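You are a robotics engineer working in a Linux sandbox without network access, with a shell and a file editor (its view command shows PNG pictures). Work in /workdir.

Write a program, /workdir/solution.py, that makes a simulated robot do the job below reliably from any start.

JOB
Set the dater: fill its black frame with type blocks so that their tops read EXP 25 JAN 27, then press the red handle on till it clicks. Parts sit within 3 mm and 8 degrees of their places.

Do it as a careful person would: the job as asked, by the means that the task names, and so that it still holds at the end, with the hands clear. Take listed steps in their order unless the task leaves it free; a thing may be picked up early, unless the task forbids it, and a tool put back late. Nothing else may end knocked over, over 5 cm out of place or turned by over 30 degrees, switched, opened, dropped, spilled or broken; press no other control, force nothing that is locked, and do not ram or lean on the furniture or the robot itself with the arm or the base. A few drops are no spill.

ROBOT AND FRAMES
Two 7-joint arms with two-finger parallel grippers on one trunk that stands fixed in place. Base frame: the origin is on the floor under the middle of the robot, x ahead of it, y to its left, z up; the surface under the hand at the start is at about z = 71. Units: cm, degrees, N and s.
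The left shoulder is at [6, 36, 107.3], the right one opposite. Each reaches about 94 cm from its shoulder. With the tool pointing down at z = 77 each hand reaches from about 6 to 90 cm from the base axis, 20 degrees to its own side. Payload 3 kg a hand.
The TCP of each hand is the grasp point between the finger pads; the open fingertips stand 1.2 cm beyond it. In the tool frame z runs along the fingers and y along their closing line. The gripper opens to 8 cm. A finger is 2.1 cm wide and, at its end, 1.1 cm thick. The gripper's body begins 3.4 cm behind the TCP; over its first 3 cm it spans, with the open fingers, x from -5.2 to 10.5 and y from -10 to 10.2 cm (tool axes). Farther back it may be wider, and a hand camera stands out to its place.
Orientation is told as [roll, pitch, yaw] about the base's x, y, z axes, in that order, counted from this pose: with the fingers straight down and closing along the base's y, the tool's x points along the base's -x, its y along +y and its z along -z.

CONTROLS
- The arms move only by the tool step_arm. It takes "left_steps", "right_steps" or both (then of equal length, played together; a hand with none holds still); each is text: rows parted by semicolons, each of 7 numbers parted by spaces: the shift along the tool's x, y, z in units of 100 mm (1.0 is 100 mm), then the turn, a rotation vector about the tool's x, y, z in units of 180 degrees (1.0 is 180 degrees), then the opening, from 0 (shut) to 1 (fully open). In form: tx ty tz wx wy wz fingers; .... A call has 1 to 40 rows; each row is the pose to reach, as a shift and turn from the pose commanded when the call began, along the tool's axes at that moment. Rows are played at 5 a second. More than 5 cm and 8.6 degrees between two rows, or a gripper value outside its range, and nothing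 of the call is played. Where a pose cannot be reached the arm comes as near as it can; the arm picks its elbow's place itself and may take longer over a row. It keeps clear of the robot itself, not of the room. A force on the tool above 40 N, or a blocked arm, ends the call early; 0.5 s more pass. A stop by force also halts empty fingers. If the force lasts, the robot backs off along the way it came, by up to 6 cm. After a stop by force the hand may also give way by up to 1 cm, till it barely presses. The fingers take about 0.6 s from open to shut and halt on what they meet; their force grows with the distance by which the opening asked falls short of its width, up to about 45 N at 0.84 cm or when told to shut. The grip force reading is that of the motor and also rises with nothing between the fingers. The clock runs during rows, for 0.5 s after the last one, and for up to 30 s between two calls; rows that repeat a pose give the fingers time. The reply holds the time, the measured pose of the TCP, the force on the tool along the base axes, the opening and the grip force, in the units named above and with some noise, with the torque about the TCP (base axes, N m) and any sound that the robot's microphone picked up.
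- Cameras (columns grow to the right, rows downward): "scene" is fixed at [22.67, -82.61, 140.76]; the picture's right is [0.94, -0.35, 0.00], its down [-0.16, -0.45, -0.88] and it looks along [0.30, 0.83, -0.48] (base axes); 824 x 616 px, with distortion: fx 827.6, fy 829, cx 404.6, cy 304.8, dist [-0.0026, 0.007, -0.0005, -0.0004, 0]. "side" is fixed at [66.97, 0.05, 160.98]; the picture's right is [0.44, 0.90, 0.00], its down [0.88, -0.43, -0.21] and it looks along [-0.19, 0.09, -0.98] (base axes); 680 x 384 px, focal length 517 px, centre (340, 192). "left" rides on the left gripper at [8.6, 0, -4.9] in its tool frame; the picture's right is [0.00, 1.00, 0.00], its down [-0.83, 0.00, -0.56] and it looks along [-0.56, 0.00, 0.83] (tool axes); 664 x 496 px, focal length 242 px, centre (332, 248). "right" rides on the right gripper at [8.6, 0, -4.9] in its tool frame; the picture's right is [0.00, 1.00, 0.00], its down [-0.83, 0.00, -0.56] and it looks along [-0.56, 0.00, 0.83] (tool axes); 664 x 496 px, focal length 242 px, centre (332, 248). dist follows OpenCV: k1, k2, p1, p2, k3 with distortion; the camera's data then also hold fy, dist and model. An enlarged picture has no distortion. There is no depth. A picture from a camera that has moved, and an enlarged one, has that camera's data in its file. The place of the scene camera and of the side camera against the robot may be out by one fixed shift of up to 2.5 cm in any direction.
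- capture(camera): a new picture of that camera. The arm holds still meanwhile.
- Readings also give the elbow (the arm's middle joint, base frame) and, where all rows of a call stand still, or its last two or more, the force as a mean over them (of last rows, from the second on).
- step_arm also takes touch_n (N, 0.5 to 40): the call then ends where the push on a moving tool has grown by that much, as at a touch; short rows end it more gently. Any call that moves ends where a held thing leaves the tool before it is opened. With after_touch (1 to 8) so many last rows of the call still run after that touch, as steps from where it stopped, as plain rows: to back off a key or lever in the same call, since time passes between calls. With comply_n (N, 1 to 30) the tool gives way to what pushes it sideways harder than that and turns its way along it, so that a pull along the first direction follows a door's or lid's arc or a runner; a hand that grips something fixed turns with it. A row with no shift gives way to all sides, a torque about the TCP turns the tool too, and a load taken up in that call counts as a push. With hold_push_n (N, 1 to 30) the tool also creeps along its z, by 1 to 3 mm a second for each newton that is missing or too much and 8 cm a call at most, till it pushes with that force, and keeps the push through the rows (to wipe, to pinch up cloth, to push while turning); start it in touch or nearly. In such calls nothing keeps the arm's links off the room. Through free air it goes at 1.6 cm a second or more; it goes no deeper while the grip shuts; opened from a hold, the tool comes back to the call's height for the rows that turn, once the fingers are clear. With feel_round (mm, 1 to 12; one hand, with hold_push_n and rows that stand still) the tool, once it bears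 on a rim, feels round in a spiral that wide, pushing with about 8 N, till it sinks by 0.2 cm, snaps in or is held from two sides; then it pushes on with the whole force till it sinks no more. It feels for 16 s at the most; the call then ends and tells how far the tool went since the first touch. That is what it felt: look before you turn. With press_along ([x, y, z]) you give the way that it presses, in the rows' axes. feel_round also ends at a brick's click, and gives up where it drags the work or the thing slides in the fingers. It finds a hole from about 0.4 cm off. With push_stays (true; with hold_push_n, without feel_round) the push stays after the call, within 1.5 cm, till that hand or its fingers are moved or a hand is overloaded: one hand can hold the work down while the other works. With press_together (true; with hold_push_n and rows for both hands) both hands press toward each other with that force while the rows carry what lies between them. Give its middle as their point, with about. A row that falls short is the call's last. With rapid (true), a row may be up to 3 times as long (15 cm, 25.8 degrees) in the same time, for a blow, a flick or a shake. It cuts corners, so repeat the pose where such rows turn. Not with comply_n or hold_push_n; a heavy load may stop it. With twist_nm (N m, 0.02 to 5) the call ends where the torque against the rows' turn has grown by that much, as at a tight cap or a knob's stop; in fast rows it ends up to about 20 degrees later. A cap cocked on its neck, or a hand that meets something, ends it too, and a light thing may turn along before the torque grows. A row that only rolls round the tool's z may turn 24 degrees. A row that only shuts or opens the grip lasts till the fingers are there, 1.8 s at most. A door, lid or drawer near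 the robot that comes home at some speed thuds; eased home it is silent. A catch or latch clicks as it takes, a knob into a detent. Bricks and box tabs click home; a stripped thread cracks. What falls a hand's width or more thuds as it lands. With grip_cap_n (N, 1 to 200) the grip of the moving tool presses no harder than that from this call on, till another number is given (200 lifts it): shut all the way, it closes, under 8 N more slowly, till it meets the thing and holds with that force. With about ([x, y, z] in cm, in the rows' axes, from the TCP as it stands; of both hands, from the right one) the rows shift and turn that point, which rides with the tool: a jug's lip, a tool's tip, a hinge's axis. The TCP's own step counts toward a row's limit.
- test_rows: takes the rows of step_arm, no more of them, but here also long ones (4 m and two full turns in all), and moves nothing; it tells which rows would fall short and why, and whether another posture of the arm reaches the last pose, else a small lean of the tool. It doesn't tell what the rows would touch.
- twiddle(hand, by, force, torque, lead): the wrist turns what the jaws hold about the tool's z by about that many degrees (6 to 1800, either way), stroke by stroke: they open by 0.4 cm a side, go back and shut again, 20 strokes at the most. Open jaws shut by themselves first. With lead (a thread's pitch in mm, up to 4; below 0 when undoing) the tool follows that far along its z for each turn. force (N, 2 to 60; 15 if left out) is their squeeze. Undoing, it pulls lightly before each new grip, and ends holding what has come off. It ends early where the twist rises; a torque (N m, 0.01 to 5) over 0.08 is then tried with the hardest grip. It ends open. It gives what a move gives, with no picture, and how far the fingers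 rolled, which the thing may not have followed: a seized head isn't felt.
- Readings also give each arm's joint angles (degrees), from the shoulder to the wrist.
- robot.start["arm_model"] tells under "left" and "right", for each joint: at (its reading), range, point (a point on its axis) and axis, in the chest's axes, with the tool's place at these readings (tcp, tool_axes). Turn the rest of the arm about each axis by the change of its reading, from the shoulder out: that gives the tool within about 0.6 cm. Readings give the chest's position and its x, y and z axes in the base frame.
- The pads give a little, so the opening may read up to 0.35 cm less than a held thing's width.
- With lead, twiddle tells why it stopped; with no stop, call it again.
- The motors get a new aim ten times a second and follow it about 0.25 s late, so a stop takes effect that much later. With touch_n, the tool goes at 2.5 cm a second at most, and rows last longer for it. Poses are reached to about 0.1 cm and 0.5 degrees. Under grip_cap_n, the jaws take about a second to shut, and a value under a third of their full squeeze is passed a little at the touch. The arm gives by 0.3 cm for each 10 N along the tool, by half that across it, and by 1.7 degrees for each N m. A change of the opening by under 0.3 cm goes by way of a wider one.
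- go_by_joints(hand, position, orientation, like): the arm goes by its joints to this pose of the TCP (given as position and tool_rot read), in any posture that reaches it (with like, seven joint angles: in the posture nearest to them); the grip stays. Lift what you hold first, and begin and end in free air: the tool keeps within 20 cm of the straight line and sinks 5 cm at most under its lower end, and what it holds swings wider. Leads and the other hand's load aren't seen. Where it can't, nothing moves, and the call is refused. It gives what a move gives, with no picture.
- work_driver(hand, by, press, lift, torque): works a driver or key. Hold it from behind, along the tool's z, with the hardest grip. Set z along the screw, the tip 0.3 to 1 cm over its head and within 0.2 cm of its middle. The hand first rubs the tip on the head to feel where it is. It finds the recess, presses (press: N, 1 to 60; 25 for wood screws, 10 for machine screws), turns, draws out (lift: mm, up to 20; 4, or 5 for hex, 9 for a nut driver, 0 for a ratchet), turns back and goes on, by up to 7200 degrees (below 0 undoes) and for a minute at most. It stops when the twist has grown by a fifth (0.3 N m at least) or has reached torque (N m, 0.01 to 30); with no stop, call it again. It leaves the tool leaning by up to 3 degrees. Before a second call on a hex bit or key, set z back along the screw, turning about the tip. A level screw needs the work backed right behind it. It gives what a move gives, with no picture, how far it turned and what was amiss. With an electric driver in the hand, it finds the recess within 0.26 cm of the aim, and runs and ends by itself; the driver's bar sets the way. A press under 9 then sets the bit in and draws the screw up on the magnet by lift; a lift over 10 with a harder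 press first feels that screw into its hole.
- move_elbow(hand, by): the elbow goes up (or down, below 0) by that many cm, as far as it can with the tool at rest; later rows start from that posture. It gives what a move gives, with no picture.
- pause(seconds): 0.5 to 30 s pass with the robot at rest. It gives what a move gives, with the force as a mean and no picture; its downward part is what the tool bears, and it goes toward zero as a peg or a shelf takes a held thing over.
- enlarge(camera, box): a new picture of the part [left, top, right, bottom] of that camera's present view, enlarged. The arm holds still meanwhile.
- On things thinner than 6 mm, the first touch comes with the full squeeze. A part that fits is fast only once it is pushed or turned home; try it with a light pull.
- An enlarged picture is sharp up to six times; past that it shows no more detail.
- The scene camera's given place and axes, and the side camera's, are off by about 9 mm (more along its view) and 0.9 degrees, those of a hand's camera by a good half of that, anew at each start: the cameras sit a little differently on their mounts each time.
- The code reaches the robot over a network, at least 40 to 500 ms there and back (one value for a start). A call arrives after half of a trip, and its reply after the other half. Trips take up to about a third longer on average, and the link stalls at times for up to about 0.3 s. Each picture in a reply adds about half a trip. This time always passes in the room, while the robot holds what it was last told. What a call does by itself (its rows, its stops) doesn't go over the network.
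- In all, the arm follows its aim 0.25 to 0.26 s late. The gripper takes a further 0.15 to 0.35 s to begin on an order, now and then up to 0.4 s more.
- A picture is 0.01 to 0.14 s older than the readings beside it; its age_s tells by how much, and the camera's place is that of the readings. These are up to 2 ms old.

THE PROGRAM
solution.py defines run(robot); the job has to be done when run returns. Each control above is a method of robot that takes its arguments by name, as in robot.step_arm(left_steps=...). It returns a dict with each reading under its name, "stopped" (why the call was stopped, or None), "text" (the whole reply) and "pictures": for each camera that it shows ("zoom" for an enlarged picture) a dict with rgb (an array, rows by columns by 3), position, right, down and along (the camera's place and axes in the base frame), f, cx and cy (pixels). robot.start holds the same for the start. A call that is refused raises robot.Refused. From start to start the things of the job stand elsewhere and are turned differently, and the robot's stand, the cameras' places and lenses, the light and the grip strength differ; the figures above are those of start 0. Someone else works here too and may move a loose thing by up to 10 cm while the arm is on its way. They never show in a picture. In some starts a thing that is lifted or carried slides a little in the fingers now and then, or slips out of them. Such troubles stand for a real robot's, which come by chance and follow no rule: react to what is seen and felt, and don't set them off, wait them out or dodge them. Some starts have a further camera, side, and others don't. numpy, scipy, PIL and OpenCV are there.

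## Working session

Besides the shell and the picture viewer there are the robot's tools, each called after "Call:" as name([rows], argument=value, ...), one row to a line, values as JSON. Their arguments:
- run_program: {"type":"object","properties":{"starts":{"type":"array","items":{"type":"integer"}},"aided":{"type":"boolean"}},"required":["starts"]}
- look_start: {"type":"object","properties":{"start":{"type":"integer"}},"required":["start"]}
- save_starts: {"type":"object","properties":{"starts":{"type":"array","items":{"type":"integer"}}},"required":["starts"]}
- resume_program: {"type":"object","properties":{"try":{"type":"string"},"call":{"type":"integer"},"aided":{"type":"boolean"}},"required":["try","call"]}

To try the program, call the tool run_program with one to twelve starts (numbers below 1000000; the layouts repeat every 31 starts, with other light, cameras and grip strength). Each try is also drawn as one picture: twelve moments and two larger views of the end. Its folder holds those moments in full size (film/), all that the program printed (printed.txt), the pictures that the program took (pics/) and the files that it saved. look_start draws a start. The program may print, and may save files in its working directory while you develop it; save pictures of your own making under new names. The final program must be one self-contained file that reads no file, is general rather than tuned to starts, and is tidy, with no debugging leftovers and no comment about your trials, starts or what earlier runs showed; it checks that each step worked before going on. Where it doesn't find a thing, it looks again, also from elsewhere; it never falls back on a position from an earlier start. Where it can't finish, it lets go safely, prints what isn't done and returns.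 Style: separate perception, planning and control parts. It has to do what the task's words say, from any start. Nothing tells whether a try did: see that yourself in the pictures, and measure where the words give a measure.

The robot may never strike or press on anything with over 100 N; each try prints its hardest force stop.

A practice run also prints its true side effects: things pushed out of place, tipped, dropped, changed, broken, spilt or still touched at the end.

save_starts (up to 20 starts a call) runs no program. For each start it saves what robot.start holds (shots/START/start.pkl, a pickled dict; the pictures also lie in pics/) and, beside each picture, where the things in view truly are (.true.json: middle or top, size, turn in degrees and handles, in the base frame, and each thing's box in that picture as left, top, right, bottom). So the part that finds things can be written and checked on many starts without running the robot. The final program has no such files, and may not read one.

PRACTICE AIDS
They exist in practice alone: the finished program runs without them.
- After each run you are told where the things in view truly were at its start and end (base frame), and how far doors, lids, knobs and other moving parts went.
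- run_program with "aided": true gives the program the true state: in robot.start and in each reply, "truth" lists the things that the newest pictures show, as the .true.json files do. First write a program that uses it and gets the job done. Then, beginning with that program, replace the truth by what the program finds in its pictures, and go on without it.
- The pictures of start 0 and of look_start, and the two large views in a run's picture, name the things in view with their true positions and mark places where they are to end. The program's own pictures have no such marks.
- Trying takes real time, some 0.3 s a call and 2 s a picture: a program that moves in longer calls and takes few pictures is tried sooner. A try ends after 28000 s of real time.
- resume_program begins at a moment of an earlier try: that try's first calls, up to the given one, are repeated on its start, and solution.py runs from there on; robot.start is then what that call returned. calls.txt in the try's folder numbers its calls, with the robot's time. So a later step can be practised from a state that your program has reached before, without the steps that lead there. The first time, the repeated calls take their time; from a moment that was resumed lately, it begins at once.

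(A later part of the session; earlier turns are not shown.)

View /workdir/runs/040_start27/film.png

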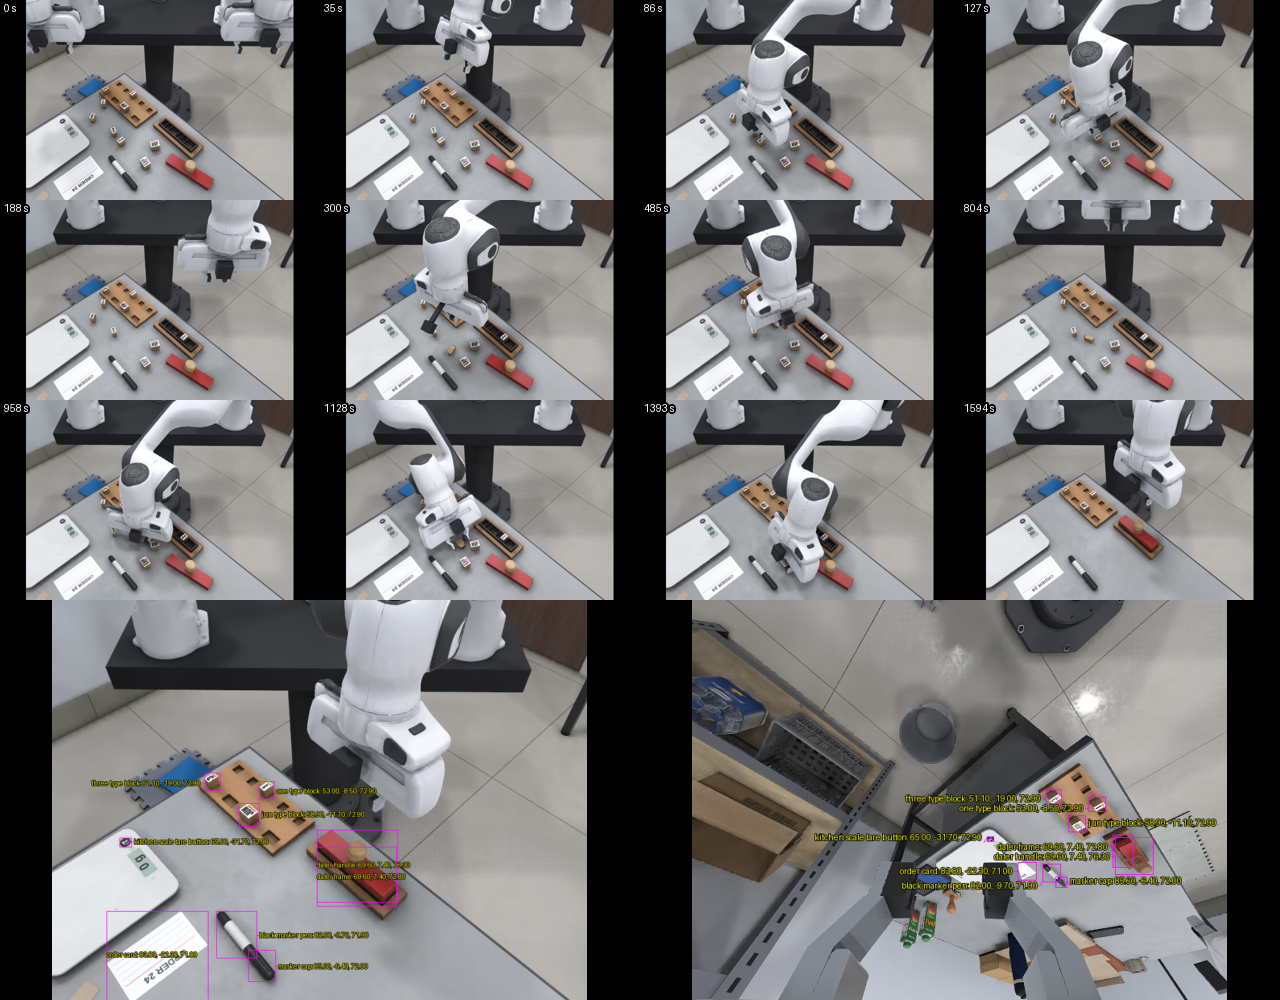

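```bash
cd /workdir && cat src/f_plan.py
```

```text
# ======================================================================================
# Planning
# ======================================================================================

HAND_LENGTH, WRIST_OFFSET, ARM_SPAN, WRIST_PLAY = 20.7, 8.8, 71.9, 150.0
WRIST_ROOM = 9.3  # the least height of the wrist's middle over the table
CAMERA_PLACE = np.array([8.6, 0.0, -4.9])
FINGER_TIP, PAD_MIDDLE, PAD_HALF = 1.2, 0.3, 0.9
STEEP_LEAN, MAX_LEAN, TIP_CLEARANCE = 43.0, 62.0, 0.16
LOW_CLUTTER, TALL_CLUTTER = 1.9, 4.0  # likely and possible heights where the table isn't bare
NEVER, SHUNNED, HAND_CHANGE = 1000.0, 30.0, 2.5  # costs

FINGER_POINTS = np.vstack([
    lattice(np.linspace(-1.05, 1.05, 5), np.linspace(0, thickness, 4), [z])
    for z, thickness in ((FINGER_TIP, 1.3), (0.3, 1.4), (-0.6, 1.5), (-1.5, 2.1), (-2.3, 2.6))])
BODY_POINTS = np.vstack([
    lattice(np.linspace(-3.1, 3.1, 6), np.linspace(-10.25, 10.25, 17), [-3.45]),
    lattice([-3.1, 3.1], np.linspace(-10.25, 10.25, 17), [-4.8, -6.2, -7.6, -9.0]),
    lattice([-5.3, -4.2], [-1.4, 0, 1.4], [-4.6, -6.0, -7.4]),
    lattice([9.8], [-1.4, 0, 1.4], [-5.1]),
    lattice([7.7, 11.1], [-1.4, 0, 1.4], [-6.5]),
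    lattice([-4.6, 8.8], [-2.6, 0, 2.6], [-10.3, -12.0])])


def gripper_points(opening):
    finger = FINGER_POINTS + [0, opening / 2, 0]
    return np.vstack([finger, finger * [1, -1, 1], BODY_POINTS])


@dataclass(eq=False)
class Reach:
    """Which tool poses an arm can take. The methods take a pose or a stack of them."""

    shoulder: np.ndarray
    middle_roll: float  # the wrist's roll in the middle of its range

    def stretch_and_roll(self, tools):
        axis, back = tools[..., :3, 2], -tools[..., :3, 0]
        line = tools[..., :3, 3] - HAND_LENGTH * axis - self.shoulder
        along = np.sum(line * axis, axis=-1)
        across = line - along[..., None] * axis
        stretch = np.hypot(along, np.linalg.norm(across, axis=-1) - WRIST_OFFSET)
        roll = np.arctan2(np.sum(np.cross(back, across) * axis, -1), np.sum(back * across, -1))
        return stretch, wrap(np.degrees(roll) - self.middle_roll)

    def roll(self, tools):
        return self.stretch_and_roll(tools)[1]

    def wrist_sags(self, tools):
        """Whether the tool points so far outward that the wrist may sink too near the table."""
        aside = wrap(heading(tools[..., :3, 2]) - heading(tools[..., :3, 3] - self.shoulder))
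        lean = np.radians(lean_of(tools))
        wrist = tools[..., 2, 3] + HAND_LENGTH * np.cos(lean) - WRIST_OFFSET * np.sin(lean)
        return (wrist < TABLE_GUESS + WRIST_ROOM) & (np.abs(aside) < 44)

    def cost(self, tools):
        stretch, roll = self.stretch_and_roll(tools)
        spare, play = ARM_SPAN - stretch, WRIST_PLAY - np.abs(roll)
        return (0.6 * np.clip(2.0 - spare, 0, 2) + 0.04 * np.clip(25 - play, 0, 25)
                + NEVER * ((spare < 0.25) | (play < 0) | self.wrist_sags(tools)))

    def unwound(self, tool):
        """Yaw and lean of the tool, the yaw counted the way the wrist can turn."""
        yaw, lean = yaw_and_lean(tool[:3, :3] @ TOOL_DOWN)
        near = heading(tool[:3, 3] - self.shoulder) + self.middle_roll + self.roll(tool)
        return near + wrap(yaw - near), lean

    def line(self, start, goal, step):
        """Poses from start to goal, at most a step and 8 degrees apart."""
        (yaw, lean), (end_yaw, end_lean) = self.unwound(start), self.unwound(goal)
        angle = abs(end_yaw - yaw) + np.linalg.norm(end_lean - lean)
        count = int(np.ceil(max(distance(start, goal) / step, angle / min(8, 4 * step), 1)))
        return [tool_pose(start[:3, 3] + t * (goal[:3, 3] - start[:3, 3]),
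                          yaw + t * (end_yaw - yaw), lean + t * (end_lean - lean))
                for t in np.arange(1, count + 1) / count]

    def route(self, start, goal, points, floor, step):
        """Poses that go up, over and towards the goal, with the points above the floor."""
        top = raised(start, points, floor)
        rise = self.line(start, top, min(step, 2.0)) if distance(start, top) > 0.1 else []
        over = self.line(top, raised(goal, points, floor), step)
        return rise + [raised(pose, points, floor) for pose in over]


def raised(tool, points, floor):
    """The pose, lifted as far as it takes to have these points of the tool over the floor."""
    return shifted(tool, UP * max(0.0, floor - place_points(tool, points)[:, 2].min()))


def approach(tool, points, floor):
    """The pose over the floor from which the fingers come down on both sides of a part."""
    way = UP - tool[2, 1] * tool[:3, 1]
    return shifted(tool, way / way[2] * distance(raised(tool, points, floor), tool))


def camera_at(place, rot):
    """The pose of the tool, turned that way, that has its camera at a place."""
    return make_pose(rot, place - rot @ CAMERA_PLACE)


def lean_of(tools):
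    return 180 - tilt_of(tools)


class Obstacles:
    """Height maps of everything on the table but one part."""

    CELL = 0.1
    MARGINS = ((0.1, NEVER), (0.3, 2.5), (0.6, 0.7))  # each with the cost of not keeping it

    def __init__(self, scene, without=None):
        self.table, self.bumps = scene.table, scene.bumps
        self.corner = np.array(WORK_MIDDLE) - WORK_REACH
        size = int(2 * WORK_REACH / self.CELL) + 1
        rest = slab(REST_SIZE) - UP * FRAME_SIZE[2]
        solids = [place_points(scene.frame, corners) for corners in (slab(FRAME_SIZE), rest)]
        solids += [place_points(part.pose, corners) for part in scene.parts
                   if part is not without for corners in part.solids()]
        self.heights = heights = np.full((size, size), scene.table, np.float32)
        for corners in sorted(solids, key=lambda each: each[:, 2].max()):
            cv2.fillConvexPoly(heights, self.footprint(corners), float(corners[:, 2].max()))
        self.maps = [cv2.dilate(heights, self.disc(margin)) + margin for margin, _ in self.MARGINS]
        self.body_map = cv2.dilate(heights, self.disc(0.9)) + 0.1

        clutter = cv2.resize(np.uint8(~scene.bare), (size, size), interpolation=cv2.INTER_NEAREST)
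        if without is not None:
            cv2.fillConvexPoly(clutter, self.footprint(place_points(without.pose,
                                                                    without.corners())), 0)
        self.clutter = cv2.morphologyEx(clutter, cv2.MORPH_OPEN, self.disc(0.6)) > 0
        self.room = self.CELL * ndimage.distance_transform_edt(
            ~self.clutter & (heights < scene.table + 0.1))

    def disc(self, radius):
        across = 2 * round(radius / self.CELL) + 1
        return cv2.getStructuringElement(cv2.MORPH_ELLIPSE, (across, across))

    def footprint(self, corners):
        return cv2.convexHull(np.int32(np.round((corners[:, :2] - self.corner) / self.CELL)))

    def cells(self, points):
        index = np.int32((points[..., :2] - self.corner) / self.CELL + 0.5)
        index = np.clip(index, 0, len(self.clutter) - 1)
        return index[..., 1], index[..., 0]

    def cost(self, tools, openings):
        """How close the gripper comes to things, seen or felt, for each pose of a stack."""
        costs, body = np.zeros(len(tools)), slice(-len(BODY_POINTS), None)
        for opening in np.unique(openings):
            chosen = openings == opening
            points = place_in_each(tools[chosen], gripper_points(opening))
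            cells, z = self.cells(points), points[..., 2]
            over = np.where(self.clutter[cells], z - self.table, np.inf)
            lowest, lowest_body = over.min(axis=1), over[:, body].min(axis=1)
            bumps = sum(np.linalg.norm((tools[chosen, :3, 3] - place)[:, :2], axis=1) < 2.5
                        for place in self.bumps if opening > 0)
            costs[chosen] = ((2.0 + SHUNNED * bumps) * (lowest < LOW_CLUTTER - 0.02)
                             + 12.0 * np.clip(LOW_CLUTTER - 0.7 - lowest, 0, None)
                             + 2.0 * np.clip(TALL_CLUTTER - lowest_body, 0, None)
                             + 12.0 * (lowest_body < LOW_CLUTTER + 0.4)
                             + 10.0 * (z < self.body_map[cells])[:, body].any(axis=1))
            for heights, (_, cost) in zip(self.maps, self.MARGINS):
                costs[chosen] += cost * np.any(z < heights[cells], axis=1)
        return costs


@dataclass
class Grasps:
    """Tool poses in a part's axes, each with the width gripped, an opening and costs."""

    tools: np.ndarray
    holds: np.ndarray  # the same, once the pads have turned the part square to them
    widths: np.ndarray
    openings: np.ndarray
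    costs: np.ndarray
    fitting_costs: np.ndarray  # added when the part is to go straight into its seat


def lowest_grip(rot, up, height):
    """How far over a lying block's middle the TCP is when the fingertips just clear the table."""
    return TIP_CLEARANCE - (FINGER_POINTS @ rot.T @ up).min() - height / 2


def side_grasps(width):
    """Grips on two opposite sides of a block, with the tool swung about its closing line."""
    pad = lattice(np.linspace(-0.8, 0.8, 9), [0], PAD_MIDDLE + np.linspace(-0.8, 0.8, 9))
    for quarter, swing in product(range(4), range(-180, 180, 5)):
        side, gripped = (BLOCK_DEPTH, width) if quarter % 2 else (width, BLOCK_DEPTH)
        rot = turn((0, swing, 0)) @ TOOL_DOWN
        upright, way = abs(swing) < 25, np.sign(swing)
        offsets = np.arange(-2, 3) * 0.3
        if not upright:
            offsets = np.r_[offsets, way * (lowest_grip(rot, (way, 0, 0), side) + offsets[2:4])]
        depths = (0.4, 0.15, -0.2, -0.5, -0.8, -1.1, -1.5) if abs(swing) < 115 else (
            -0.5, -0.8, -1.1, -1.5, -1.8, -2.1)
        for x, z in product(offsets, depths):
            spots = pad @ rot.T + (x, 0, z)
            touch = spots[(np.abs(spots[:, 0]) < side / 2) & (np.abs(spots[:, 2] + 1.1) < 1.1)]
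            area = len(touch) / len(pad) * (2 * PAD_HALF) ** 2
            if area < 1.1 or (upright and z < -0.3):
                continue
            cost = 1.2 * max(0, 2.0 - area) + 0.8 * abs(touch[:, 0].mean())
            cost += 3.0 * x * x * upright + 0.8 * (z > 0) + 2.0 * (z > 0.3)
            fitting = 6.0 * (quarter % 2) + 6.0 * (swing != 0) + 0.1 * abs(swing)
            fitting += 3.0 * (swing < -5) + NEVER * (abs(swing) > 20 or z < -0.3)
            askew = swing % 10 == 0 and abs(swing) <= 50 and x * swing <= 0 and -0.6 < z < 0.3
            hold = level_pose((0, 0, 0), 90 * quarter) @ make_pose(rot, (x, 0, z))
            for twist in (0, 15, -15, 30, -30, 42, -42) if askew else (0,):
                tool = level_pose((0, 0, 0), twist) @ hold
                span = np.abs(direction(twist)[:2]) @ (gripped, side)
                for slack, extra in ((1.2, 0.0), (0.6, 1.0)):
                    yield (tool, hold, gripped, round(span + slack, 1),
                           cost + extra + 0.15 * abs(twist), fitting + NEVER * (twist != 0))


def end_grasps(width):
    """Grips on the top and the type of a block that lies on its side."""
    for quarter, yaw, swing in product(range(4), (90, -90), range(-45, 50, 15)):
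        lying = turn(UP * 90 * quarter) @ turn((0, 90, 0))
        rot, up = lying @ turn(UP * yaw) @ turn((0, swing, 0)) @ TOOL_DOWN, lying[:, 2]
        height = max(0.3, lowest_grip(rot, up, BLOCK_DEPTH if quarter % 2 else width))
        tool = make_pose(rot, up * height - UP * BLOCK_HEIGHT / 2)
        for slack, extra in ((1.2, 2.0), (0.6, 3.0)):
            yield tool, tool, BLOCK_HEIGHT, BLOCK_HEIGHT + slack, extra, NEVER


def foot_grasps(width):
    """Grips on the narrow foot of a block that is upside down."""
    for quarter in range(4):
        gripped = width - 0.4 if quarter % 2 else BLOCK_DEPTH - 0.6
        tool = level_pose(-UP * (BLOCK_BODY + FINGER_TIP + 0.1), 90 * quarter)
        yield tool, tool, gripped, round(gripped + 1.2, 1), 4.0, NEVER


def handle_grasps():
    """Grips on the round knob; best with the fingers closing along the handle."""
    for yaw, swing in product(range(0, 360, 15), range(-115, 120, 5)):
        rot, askew = turn(UP * yaw) @ turn((0, swing, 0)) @ TOOL_DOWN, abs(yaw % 180 - 90)
        if abs(swing) > 45 and askew > 30:
            continue
        fitting = 0.04 * askew + 0.15 * abs(swing) + NEVER * (askew > 45 or abs(swing) > 35)
        for back in (0.0, 0.4) if abs(swing) > 35 else (0.0,):
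            tool = make_pose(rot, UP * (KNOB_HEIGHT - 1.1) - rot[:, 2] * (PAD_MIDDLE + back))
            for slack, extra in ((1.8, back), (0.8, back + 1.0)):
                yield tool, tool, 2 * KNOB_RADIUS, 2 * KNOB_RADIUS + slack, extra, fitting


@lru_cache(None)
def grasps_of(name):
    width = block_width(name)
    rows = handle_grasps() if name == HANDLE else [
        *side_grasps(width), *end_grasps(width), *foot_grasps(width)]
    return Grasps(*map(np.array, zip(*rows)))


@lru_cache(None)
def resting_costs(name, up):
    """The cost of each grasp for a part that is to be put down with this axis of it upward."""
    grasps = grasps_of(name)
    vertical = np.array(up) @ grasps.holds[:, :3]
    lowest = ((vertical[:, :3] @ gripper_points(4.0).T).min(axis=1) + vertical[:, 3]
              - (Part(name, None).corners() @ up).min())
    too_flat = -vertical[:, 2] < np.cos(np.radians(MAX_LEAN))
    return grasps.costs + 1.0 * (lowest < 0.3) + NEVER * (too_flat | (lowest < 0.12))


@dataclass
class Transfer:
    """One step for a part: into its seat, or to a place on the table from which it gets there.

    grasp and hold are the tool's pose in the part's axes before and after the fingers shut.
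    With no width to grip, the part is dragged under the fingertips.
    """

    cost: float
    reach: Reach
    grasp: np.ndarray
    hold: np.ndarray
    width: float
    opening: float
    goal: np.ndarray
    final: bool

    def holds(self, part):
        """How the part may end up between the pads, from square to askew, with its width."""
        holds = [between(self.hold, self.grasp, share) for share in np.linspace(0, 1, 7)]
        spans = np.array([np.ptp(part.solids()[0] @ hold[:3, 1]) for hold in holds])
        return list(zip(holds, self.width + spans - spans[0]))


class Planner:
    """Finds ways to get one part into its seat, the best first."""

    STOPOVER, TURNING = 7.0, (0.0, 14.0, 42.0)  # costs; of turning, by the quarter turns

    def __init__(self, scene, part, seat, fitter, helper, shunned=()):
        self.scene, self.part, self.seat = scene, part, seat
        self.fitter, self.helper, self.shunned = fitter, helper, shunned
        self.obstacles = Obstacles(scene, without=part)
        self.grasps = grasps_of(part.name)
        ends = (0, 180) if part.name == HANDLE else (0,)
        self.seats = [seat @ level_pose((0, 0, 0), yaw) for yaw in ends]
        self.seat_costs = [self.cost_in_seat(each) for each in self.seats]

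    def cost_at(self, reach, tools, openings, costs):
        """Adds to the costs what it takes to hold these tool poses."""
        lean = lean_of(tools)
        costs = costs + reach.cost(tools) + 0.04 * lean + NEVER * (lean > MAX_LEAN)
        for tool in self.shunned:
            costs += SHUNNED * ((np.linalg.norm((tools - tool)[:, :3, 3], axis=1) < 5)
                                & (np.linalg.norm((tools - tool)[:, :3, :3], axis=(1, 2)) < 0.4))
        fine = costs < NEVER
        costs[fine] += self.obstacles.cost(tools[fine], openings[fine])
        return costs

    def crowding(self, seat):
        """For each grasp, the cost of the shut fingers coming down near the next block's top."""
        tools = self.grasps.tools
        x, _, z = place_in_each(tools, FINGER_POINTS).transpose(2, 0, 1)
        gap = np.full(len(tools), np.inf)
        for other in self.scene.parts:
            if other is not self.part and distance(other.pose, seat) < 3.5:
                away = (np.linalg.inv(seat) @ other.pose)[0, 3]
                extent = np.where(z < 0.2, np.sign(away) * x, -np.inf).max(axis=1)
                gap = np.minimum(gap, abs(away) - block_width(other.name) / 2 - extent)
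        return 14 * np.clip(0.25 - gap, 0, None) + NEVER * (gap < -0.12)

    def cost_in_seat(self, seat):
        tools = seat @ self.grasps.tools
        costs = self.grasps.fitting_costs + self.fitter.cost(tools) + self.crowding(seat)
        tips = (tools[:, 2, :3] @ FINGER_POINTS.T).min(axis=1) + tools[:, 2, 3]
        tools[:, 2, 3] += np.clip(self.scene.frame[2, 3] + 0.7 - tips, 0, None)
        return self.cost_at(self.fitter, tools, self.grasps.widths + 0.8, costs)

    def transfer(self, cost, reach, index, goal, final):
        grasps = self.grasps
        return Transfer(cost, reach, grasps.tools[index], grasps.holds[index], grasps.widths[index],
                        grasps.openings[index], goal, final)

    def direct(self, pose):
        """Transfers from this pose straight into the seat."""
        found = []
        for seat, seat_costs in zip(self.seats, self.seat_costs):
            fit = np.flatnonzero(seat_costs < NEVER)
            costs = self.cost_at(self.fitter, pose @ self.grasps.tools[fit],
                                 self.grasps.openings[fit], (self.grasps.costs + seat_costs)[fit])
            found += [self.transfer(cost, self.fitter, index, seat, True)
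                      for index, cost in zip(fit, costs) if cost < NEVER]
        return sorted(found, key=lambda each: each.cost)

    def resting_poses(self, rot, source):
        """Free places on the table for the part, lying that way up, and their costs."""
        turns = np.array([level_pose((0, 0, 0), yaw) @ make_pose(rot) for yaw in range(0, 360, 20)])
        spots = plane_grid(WORK_MIDDLE, WORK_REACH - 5, 1.5, self.scene.table).reshape(-1, 3)
        away = np.linalg.norm(spots[:, :2] - self.fitter.shoulder[:2], axis=1)
        room = self.obstacles.room[self.obstacles.cells(spots)]
        costs = (0.04 * np.linalg.norm(spots - source, axis=1) + 0.8 * np.clip(4.5 - room, 0, None)
                 + 0.04 * np.linalg.norm(spots - self.seat[:3, 3], axis=1)
                 + 0.15 * np.clip(away - 72, 0, None) + NEVER * (room < 2.2))
        roomy = np.argsort(costs + np.clip(12 - room, 0, None))[:150:5]
        best = [i for i in np.union1d(np.argsort(costs)[:80], roomy) if costs[i] < NEVER]
        poses = np.tile(turns, (len(best), 1, 1))
        poses[:, :3, 3] = np.repeat(spots[best], len(turns), axis=0)
        poses[:, 2, 3] -= (self.part.corners() @ rot[2]).min()
        outline = np.vstack([t * self.part.corners() for t in (0.3, 0.6, 1.0)])
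        cells = self.obstacles.cells(place_in_each(poses, outline))
        gap = self.obstacles.room[cells].min(axis=1, initial=np.inf)
        costs = np.repeat(costs[best], len(turns)) + 1.5 * np.clip(1.5 - gap, 0, None)
        return poses[gap > 0.6], costs[gap > 0.6]

    def place_aside(self, reach, hold, opening):
        """A free place on which to put the held part down, or None."""
        pose = self.part.pose
        rests, costs = self.resting_poses(nearest_way_up(pose), pose[:3, 3])
        costs += 0.3 * (3 - np.sum(rests[:, :3, :3] * pose[:3, :3], axis=(1, 2)))
        costs = self.cost_at(reach, rests @ hold, np.full(len(rests), opening), costs)
        return rests[costs.argmin()] if np.any(costs < NEVER) else None

    def pick_costs(self, reach, pose, rot):
        """The cost of each grasp at this pose, if the part is to be put down that way up."""
        costs = resting_costs(self.part.name, tuple(rot[2])) + HAND_CHANGE * (reach is self.helper)
        fine = costs < NEVER
        costs[fine] = self.cost_at(reach, pose @ self.grasps.tools[fine],
                                   self.grasps.openings[fine], costs[fine])
        return costs

    def by_stopover(self, rot):
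        """Transfers onto the table, that way up, to places from which there is a way on."""
        pose = self.part.pose
        rests, rest_costs = self.resting_poses(rot, pose[:3, 3])
        rest_costs += 0.15 * (3 - np.sum(rests[:, :3, :3] * pose[:3, :3], axis=(1, 2)))
        options = []
        for reach in (self.fitter, self.helper):
            costs = self.pick_costs(reach, pose, rot)
            kinds = {}
            for i in np.argsort(costs)[:np.count_nonzero(costs < NEVER)]:
                kinds.setdefault(tuple(np.round(self.grasps.tools[i, :3, :3], 2).ravel()), i)
            for i in list(kinds.values())[:8]:
                totals = self.cost_at(reach, rests @ self.grasps.holds[i],
                                      np.full(len(rests), self.grasps.openings[i]),
                                      rest_costs + costs[i] + self.STOPOVER)
                options += [self.transfer(totals[j], reach, i, rests[j], False)
                            for j in np.argsort(totals)[:150] if totals[j] < NEVER]
        return self.with_way_on(options, 80 if rot is STANDING else 400)

    def with_way_on(self, options, most_goals):
        """The best of these transfers, once the cost of what has to follow is added."""
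        found, onward_costs, least = [], {}, NEVER
        for option in sorted(options, key=lambda each: each.cost):
            key = option.goal.tobytes()
            if (option.cost + self.TURNING[quarter_turns(option.goal)] > least
                    or len(onward_costs) > most_goals):
                break
            if key not in onward_costs:
                onward_costs[key] = self.onward_cost(option.goal)
            option.cost += onward_costs[key]
            if option.cost < least:
                found, least = [option], option.cost
        return found

    def onward_cost(self, pose):
        """The cost of getting the part from this pose into its seat; a guess unless it stands."""
        if quarter_turns(pose) == 0:
            return min([each.cost for each in self.direct(pose)], default=NEVER)
        pose = laid_flat(self.part, pose, self.scene.table)
        turning = min(self.pick_costs(reach, pose, rot).min()
                      for reach, rot in product((self.fitter, self.helper), next_ways_up(pose)))
        moving = self.cost_of_taking(pose) + 2 * self.STOPOVER
        return self.TURNING[quarter_turns(pose)] + min(turning, moving)

    def drag_ways(self):
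        """Shifts over the table that take the part to where there is more room, with costs."""
        obstacles, corners = self.obstacles, place_points(self.part.pose, self.part.corners())
        middle = corners.mean(axis=0)
        outline = np.vstack([middle + t * (corners - middle) for t in (0.3, 0.6, 0.9)])
        shifts = np.array([length * direction(yaw) for yaw in range(0, 360, 15)
                           for length in (2, 4, 6.5, 9)])
        steps = np.linspace(0.1, 1, 12)[:, None, None, None] * shifts[:, None]
        swept, ends = obstacles.cells(outline + steps), obstacles.cells(middle + shifts)
        costs = (0.2 * np.linalg.norm(shifts, axis=1) + 20 * obstacles.clutter[swept].mean((0, 2))
                 + np.clip(4.0 - obstacles.room[ends], 0, None) + NEVER * (obstacles.room[ends] < 1)
                 + NEVER * (obstacles.heights[swept] > corners[:, 2].min() + 0.3).any((0, 2)))
        return [(shifts[i], costs[i]) for i in np.argsort(costs)[:25] if costs[i] < NEVER]

    def cost_of_taking(self, pose):
        return min(self.pick_costs(reach, pose, nearest_way_up(pose)).min()
                   for reach in (self.fitter, self.helper))

    def by_dragging(self):
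        """Transfers that pull a hemmed-in part, under the fingertips, to where it can be taken."""
        pose, found = self.part.pose, []
        body = place_points(pose, self.part.solids()[0])
        tip = (*body.mean(axis=0)[:2], place_points(pose, self.part.corners())[:, 2].max())
        tools = np.array([tool_pose(tip + UP * FINGER_TIP, yaw) for yaw in range(0, 360, 15)])
        for shift, cost in self.drag_ways():
            goal = shifted(pose, shift)
            cost += self.cost_of_taking(goal)
            for reach in (self.fitter, self.helper):
                costs = np.full(len(tools), cost + HAND_CHANGE * (reach is self.helper))
                for share in (0, 0.5, 1):
                    costs = self.cost_at(reach, make_pose(position=share * shift) @ tools,
                                         np.zeros(len(tools)), costs)
                grasp = np.linalg.inv(pose) @ tools[costs.argmin()]
                found.append(Transfer(costs.min(), reach, grasp, grasp, 0, 0, goal, False))
        return found

    def transfers(self):
        """Into the seat; else to a free place, turned more upright or as it is; else dragged."""
        pose, found = self.part.pose, self.direct(self.part.pose)
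        if not found or found[0].cost > self.STOPOVER:
            for rot in next_ways_up(pose):
                found += self.by_stopover(rot)
        usual = self.TURNING[quarter_turns(pose)] + 2 * self.STOPOVER
        if quarter_turns(pose) and all(each.cost > usual for each in found):
            found += [each for each in self.by_stopover(nearest_way_up(pose))
                      if self.onward_cost(each.goal) < self.onward_cost(pose) - 2]
        if self.part.name != HANDLE and all(each.cost > usual + self.STOPOVER for each in found):
            worth = min(self.cost_of_taking(pose) - self.STOPOVER, NEVER) if found else NEVER
            found = [each for each in self.by_dragging() if each.cost < worth] or found
        return sorted(found, key=lambda each: each.cost)


def next_ways_up(pose):
    return TOPPLING if quarter_turns(pose) == 2 else [STANDING]


def viewpoints(reach, target, floor, near, slant, span, avoid=(), facing=None):
    """Tool poses from which the camera sees a point, the best first.

    The tool should be turned much as in the pose near. The camera should look from about
    that far off the vertical (slant) and that far away (span), not along a direction to
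    avoid, and onto a face that looks the given way.
    """
    trials = lattice(range(0, 360, 15), (-20, 0, 15, 30, 42), (-18, 0, 18), (0, 12, 22, 32, 42),
                     (span, 1.3 * span, 1.7 * span, 2.3 * span))
    yaw, pitch, roll, off_axis, away = trials.T
    rots = Rotation.from_euler("ZYX", np.c_[yaw, -pitch, roll], degrees=True).as_matrix()
    rots = rots @ TOOL_DOWN
    sight = np.c_[-np.sin(np.radians(off_axis)), 0 * away, np.cos(np.radians(off_axis))]
    rays = np.einsum("nij,nj->ni", rots, sight)
    tools = np.tile(np.eye(4), (len(rots), 1, 1))
    tools[:, :3, :3] = rots
    tools[:, :3, 3] = target - rays * away[:, None] - rots @ CAMERA_PLACE
    lowest = (rots[:, 2] @ gripper_points(5.0).T).min(axis=1) + tools[:, 2, 3]
    turned = np.abs(reach.roll(tools) - reach.roll(near))
    costs = (reach.cost(tools) + NEVER * (lowest < floor) + 5 * (away / span - 1) + 0.01 * turned
             + 0.12 * np.abs(np.degrees(np.arccos(np.minimum(-rays[:, 2], 1))) - slant)
             + 0.06 * lean_of(tools))
    if facing is not None:
        oblique = np.degrees(np.arccos(np.clip(-rays @ facing, -1, 1)))
        costs += 0.3 * np.clip(np.abs(oblique - 38) - 15, 0, None)
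    for ray in avoid:
        costs += 12 * np.exp(-np.sum((rays - ray) ** 2, axis=1) / 0.55 ** 2)
    return [tools[i] for i in np.argsort(costs)[:40:4] if costs[i] < NEVER]
```

```bash
cd /workdir && cat src/i_job.py | head -230; sed -n 1,30p src/b_things.py
```

```text
# ======================================================================================
# The job
# ======================================================================================

FILLING_ORDER = (1, 2, 4, 5, 0, 3)
ROUNDS = 3
STEPS, SETBACKS = 10, 3  # at the most, for one part in one round
HOVER = 3.4  # over its seat, where a part is lined up
ENTERED = 0.75  # over its seat, from where a block slides home by itself


class Job:
    def __init__(self, robot):
        self.scene = Scene()
        self.arms = [Arm(robot, "left"), Arm(robot, "right")]
        self.lookout = Lookout(self.scene, self.arms)
        self.fitter, self.helper = self.arms
        self.shunned = defaultdict(list)  # for each part's name, tool poses that did not work
        self.clicked = False
        self.trouble = "a block does not stay in its place"

    @property
    def arm(self):
        return self.lookout.arm

    def do(self):
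        self.lookout.first_survey()
        frame = self.scene.frame[:3, 3]
        self.fitter, self.helper = sorted(
            self.arms, key=lambda arm: np.linalg.norm(arm.reach.shoulder - frame))
        if not (any(self.fill_frame() for _ in range(ROUNDS))
                and any(self.attempt(None) for _ in range(ROUNDS))):
            raise Unfinished(self.trouble)

    def fill_frame(self):
        """Goes once through the pockets; tells whether the row then reads as it should."""
        for pocket in FILLING_ORDER:
            self.attempt(pocket)
        return self.lookout.read_row()

    def attempt(self, pocket):
        """Tells whether a seat could be filled; if not, it is left for the next round."""
        try:
            self.bring(pocket)
        except Unfinished as trouble:
            self.trouble = trouble
            self.free_hand()
        return self.is_home(pocket)

    def is_home(self, pocket):
        return self.scene.seated(pocket) is not None and (pocket is not None or self.clicked)

    def bring(self, pocket):
        """Gets the right part into a seat, trying anew after a drop or a setback."""
        name, last_place, setbacks, trouble = name_for(pocket), None, 0, "it does not stay in place"
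        for _ in range(STEPS):
            if self.is_home(pocket) or setbacks == SETBACKS:
                break
            part = self.scene.loose(pocket)
            try:
                self.lookout.take(self.fitter, self.scene.frame[:3, 3])
                if part is None:
                    self.lookout.search(name, last_place)
                else:
                    last_place = part.pose[:3, 3]
                    self.move(part, pocket)
            except Dropped as drop:
                last_place, trouble = self.arm.pose[:3, 3], drop
                self.lookout.search(name, last_place)
            except Setback as setback:
                last_place, trouble, setbacks = self.arm.pose[:3, 3], setback, setbacks + 1
                self.free_hand()
                self.arm.unwind(self.scene.floor())
                self.lookout.map_table()
        if not self.is_home(pocket):
            raise Unfinished(f"{describe(name)} could not be fitted: {trouble}")

    def planner(self, part, pocket):
        return Planner(self.scene, part, self.scene.seat(pocket), self.fitter.reach,
                       self.helper.reach, self.shunned[part.name])

    def plan(self, part, pocket):
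        """The best transfer for this part; the table is looked over before it is relied on."""
        found = self.planner(part, pocket).transfers()
        if not found:
            self.lookout.inspect_neighbours(part)
        if not (found and found[0].final):
            self.lookout.map_table()
            found = self.planner(part, pocket).transfers()
        if not found:
            raise Unfinished(f"there is no way to get hold of {describe(part.name)}")
        return found[0]

    def move(self, part, pocket):
        """One step that brings the part into its seat or nearer to that."""
        if not self.lookout.inspect(part) or self.is_home(pocket):
            return
        transfer = self.plan(part, pocket)
        arm = self.fitter if transfer.reach is self.fitter.reach else self.helper
        self.lookout.take(arm, part.pose[:3, 3])
        if not self.reach_for(part, transfer):
            return
        if transfer.width == 0:
            self.drag(part, transfer.goal)
        else:
            self.pick(part, transfer)
            if transfer.final:
                self.fit(transfer.goal, pocket)
            else:
                self.put_down(transfer.goal, transfer.hold)
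        arm.rise(self.scene.floor())
        self.lookout.confirm(part)

    def reach_for(self, part, transfer):
        """Brings the fingers to the part, unless it is no longer where it was planned for."""
        arm, scene, planned = self.arm, self.scene, part.pose
        self.shunned[part.name].append(planned @ transfer.grasp)
        arm.travel(planned @ transfer.grasp, scene.floor(), transfer.opening)
        if not (self.lookout.confirm(part) and is_near(part.pose, planned, 0.6, 8)):
            self.shunned[part.name].pop()
            return False
        tool = part.pose @ transfer.grasp
        arm.travel(approach(tool, arm.points(), scene.floor()), scene.floor())
        if not arm.lower(tool, 0.3 if transfer.final else 0.45):
            scene.bumps.append(arm.pose[:3, 3])
            raise Setback("the fingers met something on their way down")
        return True

    def pick(self, part, transfer):
        self.arm.grip(part, transfer.holds(part))
        self.shunned[part.name].pop()
        self.scene.forget(part)

    def drag(self, part, goal):
        self.arm.drag((goal - part.pose)[:3, 3] * (1, 1, 0))
        part.pose, part.resolution = goal, 0.0

    def carry(self, tool):
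        self.arm.travel(tool, self.scene.floor(self.arm.hold.part))

    def let_go(self):
        self.scene.parts.append(self.arm.release())

    def fit(self, seat, pocket):
        """Sets the held part into its seat and lets go of it."""
        arm, scene = self.arm, self.scene
        offset = np.linalg.inv(scene.frame) @ seat
        for attempt in range(3):
            if attempt == 1 and not self.lookout.measure_frame(scene.frame):
                self.lookout.find_frame([])
            seat = scene.frame @ offset
            hover = shifted(seat @ np.linalg.inv(arm.hold.pose), UP * HOVER)
            self.carry(hover)
            arm.lower(hover, 0.25)
            self.lookout.check_hold()
            tool = seat @ np.linalg.inv(arm.hold.pose)
            rim, gripper = scene.frame[2, 3], gripper_points(arm.gap)
            goal = raised(shifted(tool, -0.4 * UP), gripper, rim + 0.1)
            short = goal[2, 3] - tool[2, 3]
            if short > ENTERED:
                raise Setback("the part sits too deep in the fingers")
            arm.glide(shifted(tool, UP * HOVER))
            arm.lower(goal, (0.2 if pocket is None else ENTERED) - short)
            if self.press_handle(seat) if pocket is None else self.sink_block(seat):
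                arm.rise(rim + 0.25, gripper)
                self.let_go()
                return
        raise Setback("it does not go in")

    def height_over(self, seat):
        return self.arm.held_pose()[2, 3] - seat[2, 3]

    def sink_block(self, seat):
        """Presses on the block, then feels for the pocket, if need be; tells whether it is in."""
        for way in ({}, {"feel_round": 3}):
            if self.height_over(seat) > ENTERED:
                self.arm.press(7, **way)
        self.lookout.check_hold()
        return is_near(self.arm.held_pose(), seat, ENTERED + 0.1, 8)

    def press_handle(self, seat):
        """Presses the handle till it clicks; tells whether it is on."""
        arm = self.arm
        if not arm.clicked and self.height_over(seat) > 0.3:
            arm.press(8, feel_round=3)
        if not arm.clicked and self.height_over(seat) < 0.7:
            arm.press(22)
        self.clicked = arm.clicked or abs(self.height_over(seat)) < 0.2
        return self.clicked

    def put_down(self, rest, hold):
        """Sets the held part down on the table, as planned for this hold, and lets go of it."""
        arm, part, table = self.arm, self.arm.hold.part, self.scene.table
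        self.shunned[part.name].append(rest @ hold)
        self.carry(rest @ hold)
        self.lookout.check_hold()
        rest = set_down(part, rest @ hold @ arm.hold.pose, rest[:3, :3], table)
        tool = rest @ np.linalg.inv(arm.hold.pose)
        self.carry(tool)
        if not arm.lower(shifted(tool, -0.6 * UP), 1.1):
            self.scene.note_clutter(arm.pose[:3, 3])
            raise Setback("the place on the table is not free")
        self.shunned[part.name].pop()
        self.let_go()
        part.pose = laid_flat(part, part.pose, table)

    def free_hand(self):
        """Puts down what the hand holds, on a free place if it can, and lifts it clear."""
        arm = self.arm
        for last_try in (False, False, True):
            if arm.hold is None:
                break
            arm.hold.part.pose, hold = arm.held_pose(), np.linalg.inv(arm.hold.pose)
            rest = self.planner(arm.hold.part, None).place_aside(arm.reach, hold, arm.gap + 1.0)
            with suppress(Setback, Dropped):
                if rest is None or last_try:
                    arm.lower(shifted(arm.aim, UP * (self.scene.table - arm.aim[2, 3])), 0, False)
                    self.let_go()
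                else:
                    self.put_down(rest, hold)
        arm.rise(self.scene.floor())

    def withdraw(self):
        self.free_hand()
        self.arm.rise(self.scene.table + HIGH_FLOOR)

    def left_undone(self):
        empty = [text for pocket, (text, _) in enumerate(POCKETS)
                 if self.scene.frame is None or not self.scene.seated(pocket)]

# ======================================================================================
# The parts. A pose is that of the middle of the top face: x along the text, z up.
# ======================================================================================

TABLE_GUESS = 71.0
BLOCK_DEPTH, BLOCK_HEIGHT, BLOCK_BODY = 2.2, 3.0, 2.2
BAR_Y, BAR_THICKNESS = -0.75, 0.186

FRAME_SIZE = (14.44, 3.41, 0.9)
FRAME_TOP = 2.47  # over the table
REST_SIZE = (17.3, 5.9, 1.6)
DIVIDERS = np.array([-3.6, -1.8, 0.0, 3.2, 5.0])
POCKETS = (("EXP", -5.2), ("2", -2.7), ("5", -0.9), ("JAN", 1.6), ("2", 4.1), ("7", 5.9))
SEATED_BLOCK = 1.12  # the top of a seated block over the frame's top

HANDLE_SIZE = (14.47, 3.33, 1.6)
KNOB_RADIUS, KNOB_HEIGHT = 1.45, 4.0
SEATED_HANDLE = 1.63  # the red top of the seated handle over the frame's top

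# The outlines of the type on the blocks' tops, in tenths of a millimetre.
#GLYPHS#


def block_width(text):
    return 2.8 if len(text) > 1 else 1.4


def bar_length(width):
    return 2.02 if width > 2 else 1.02
```

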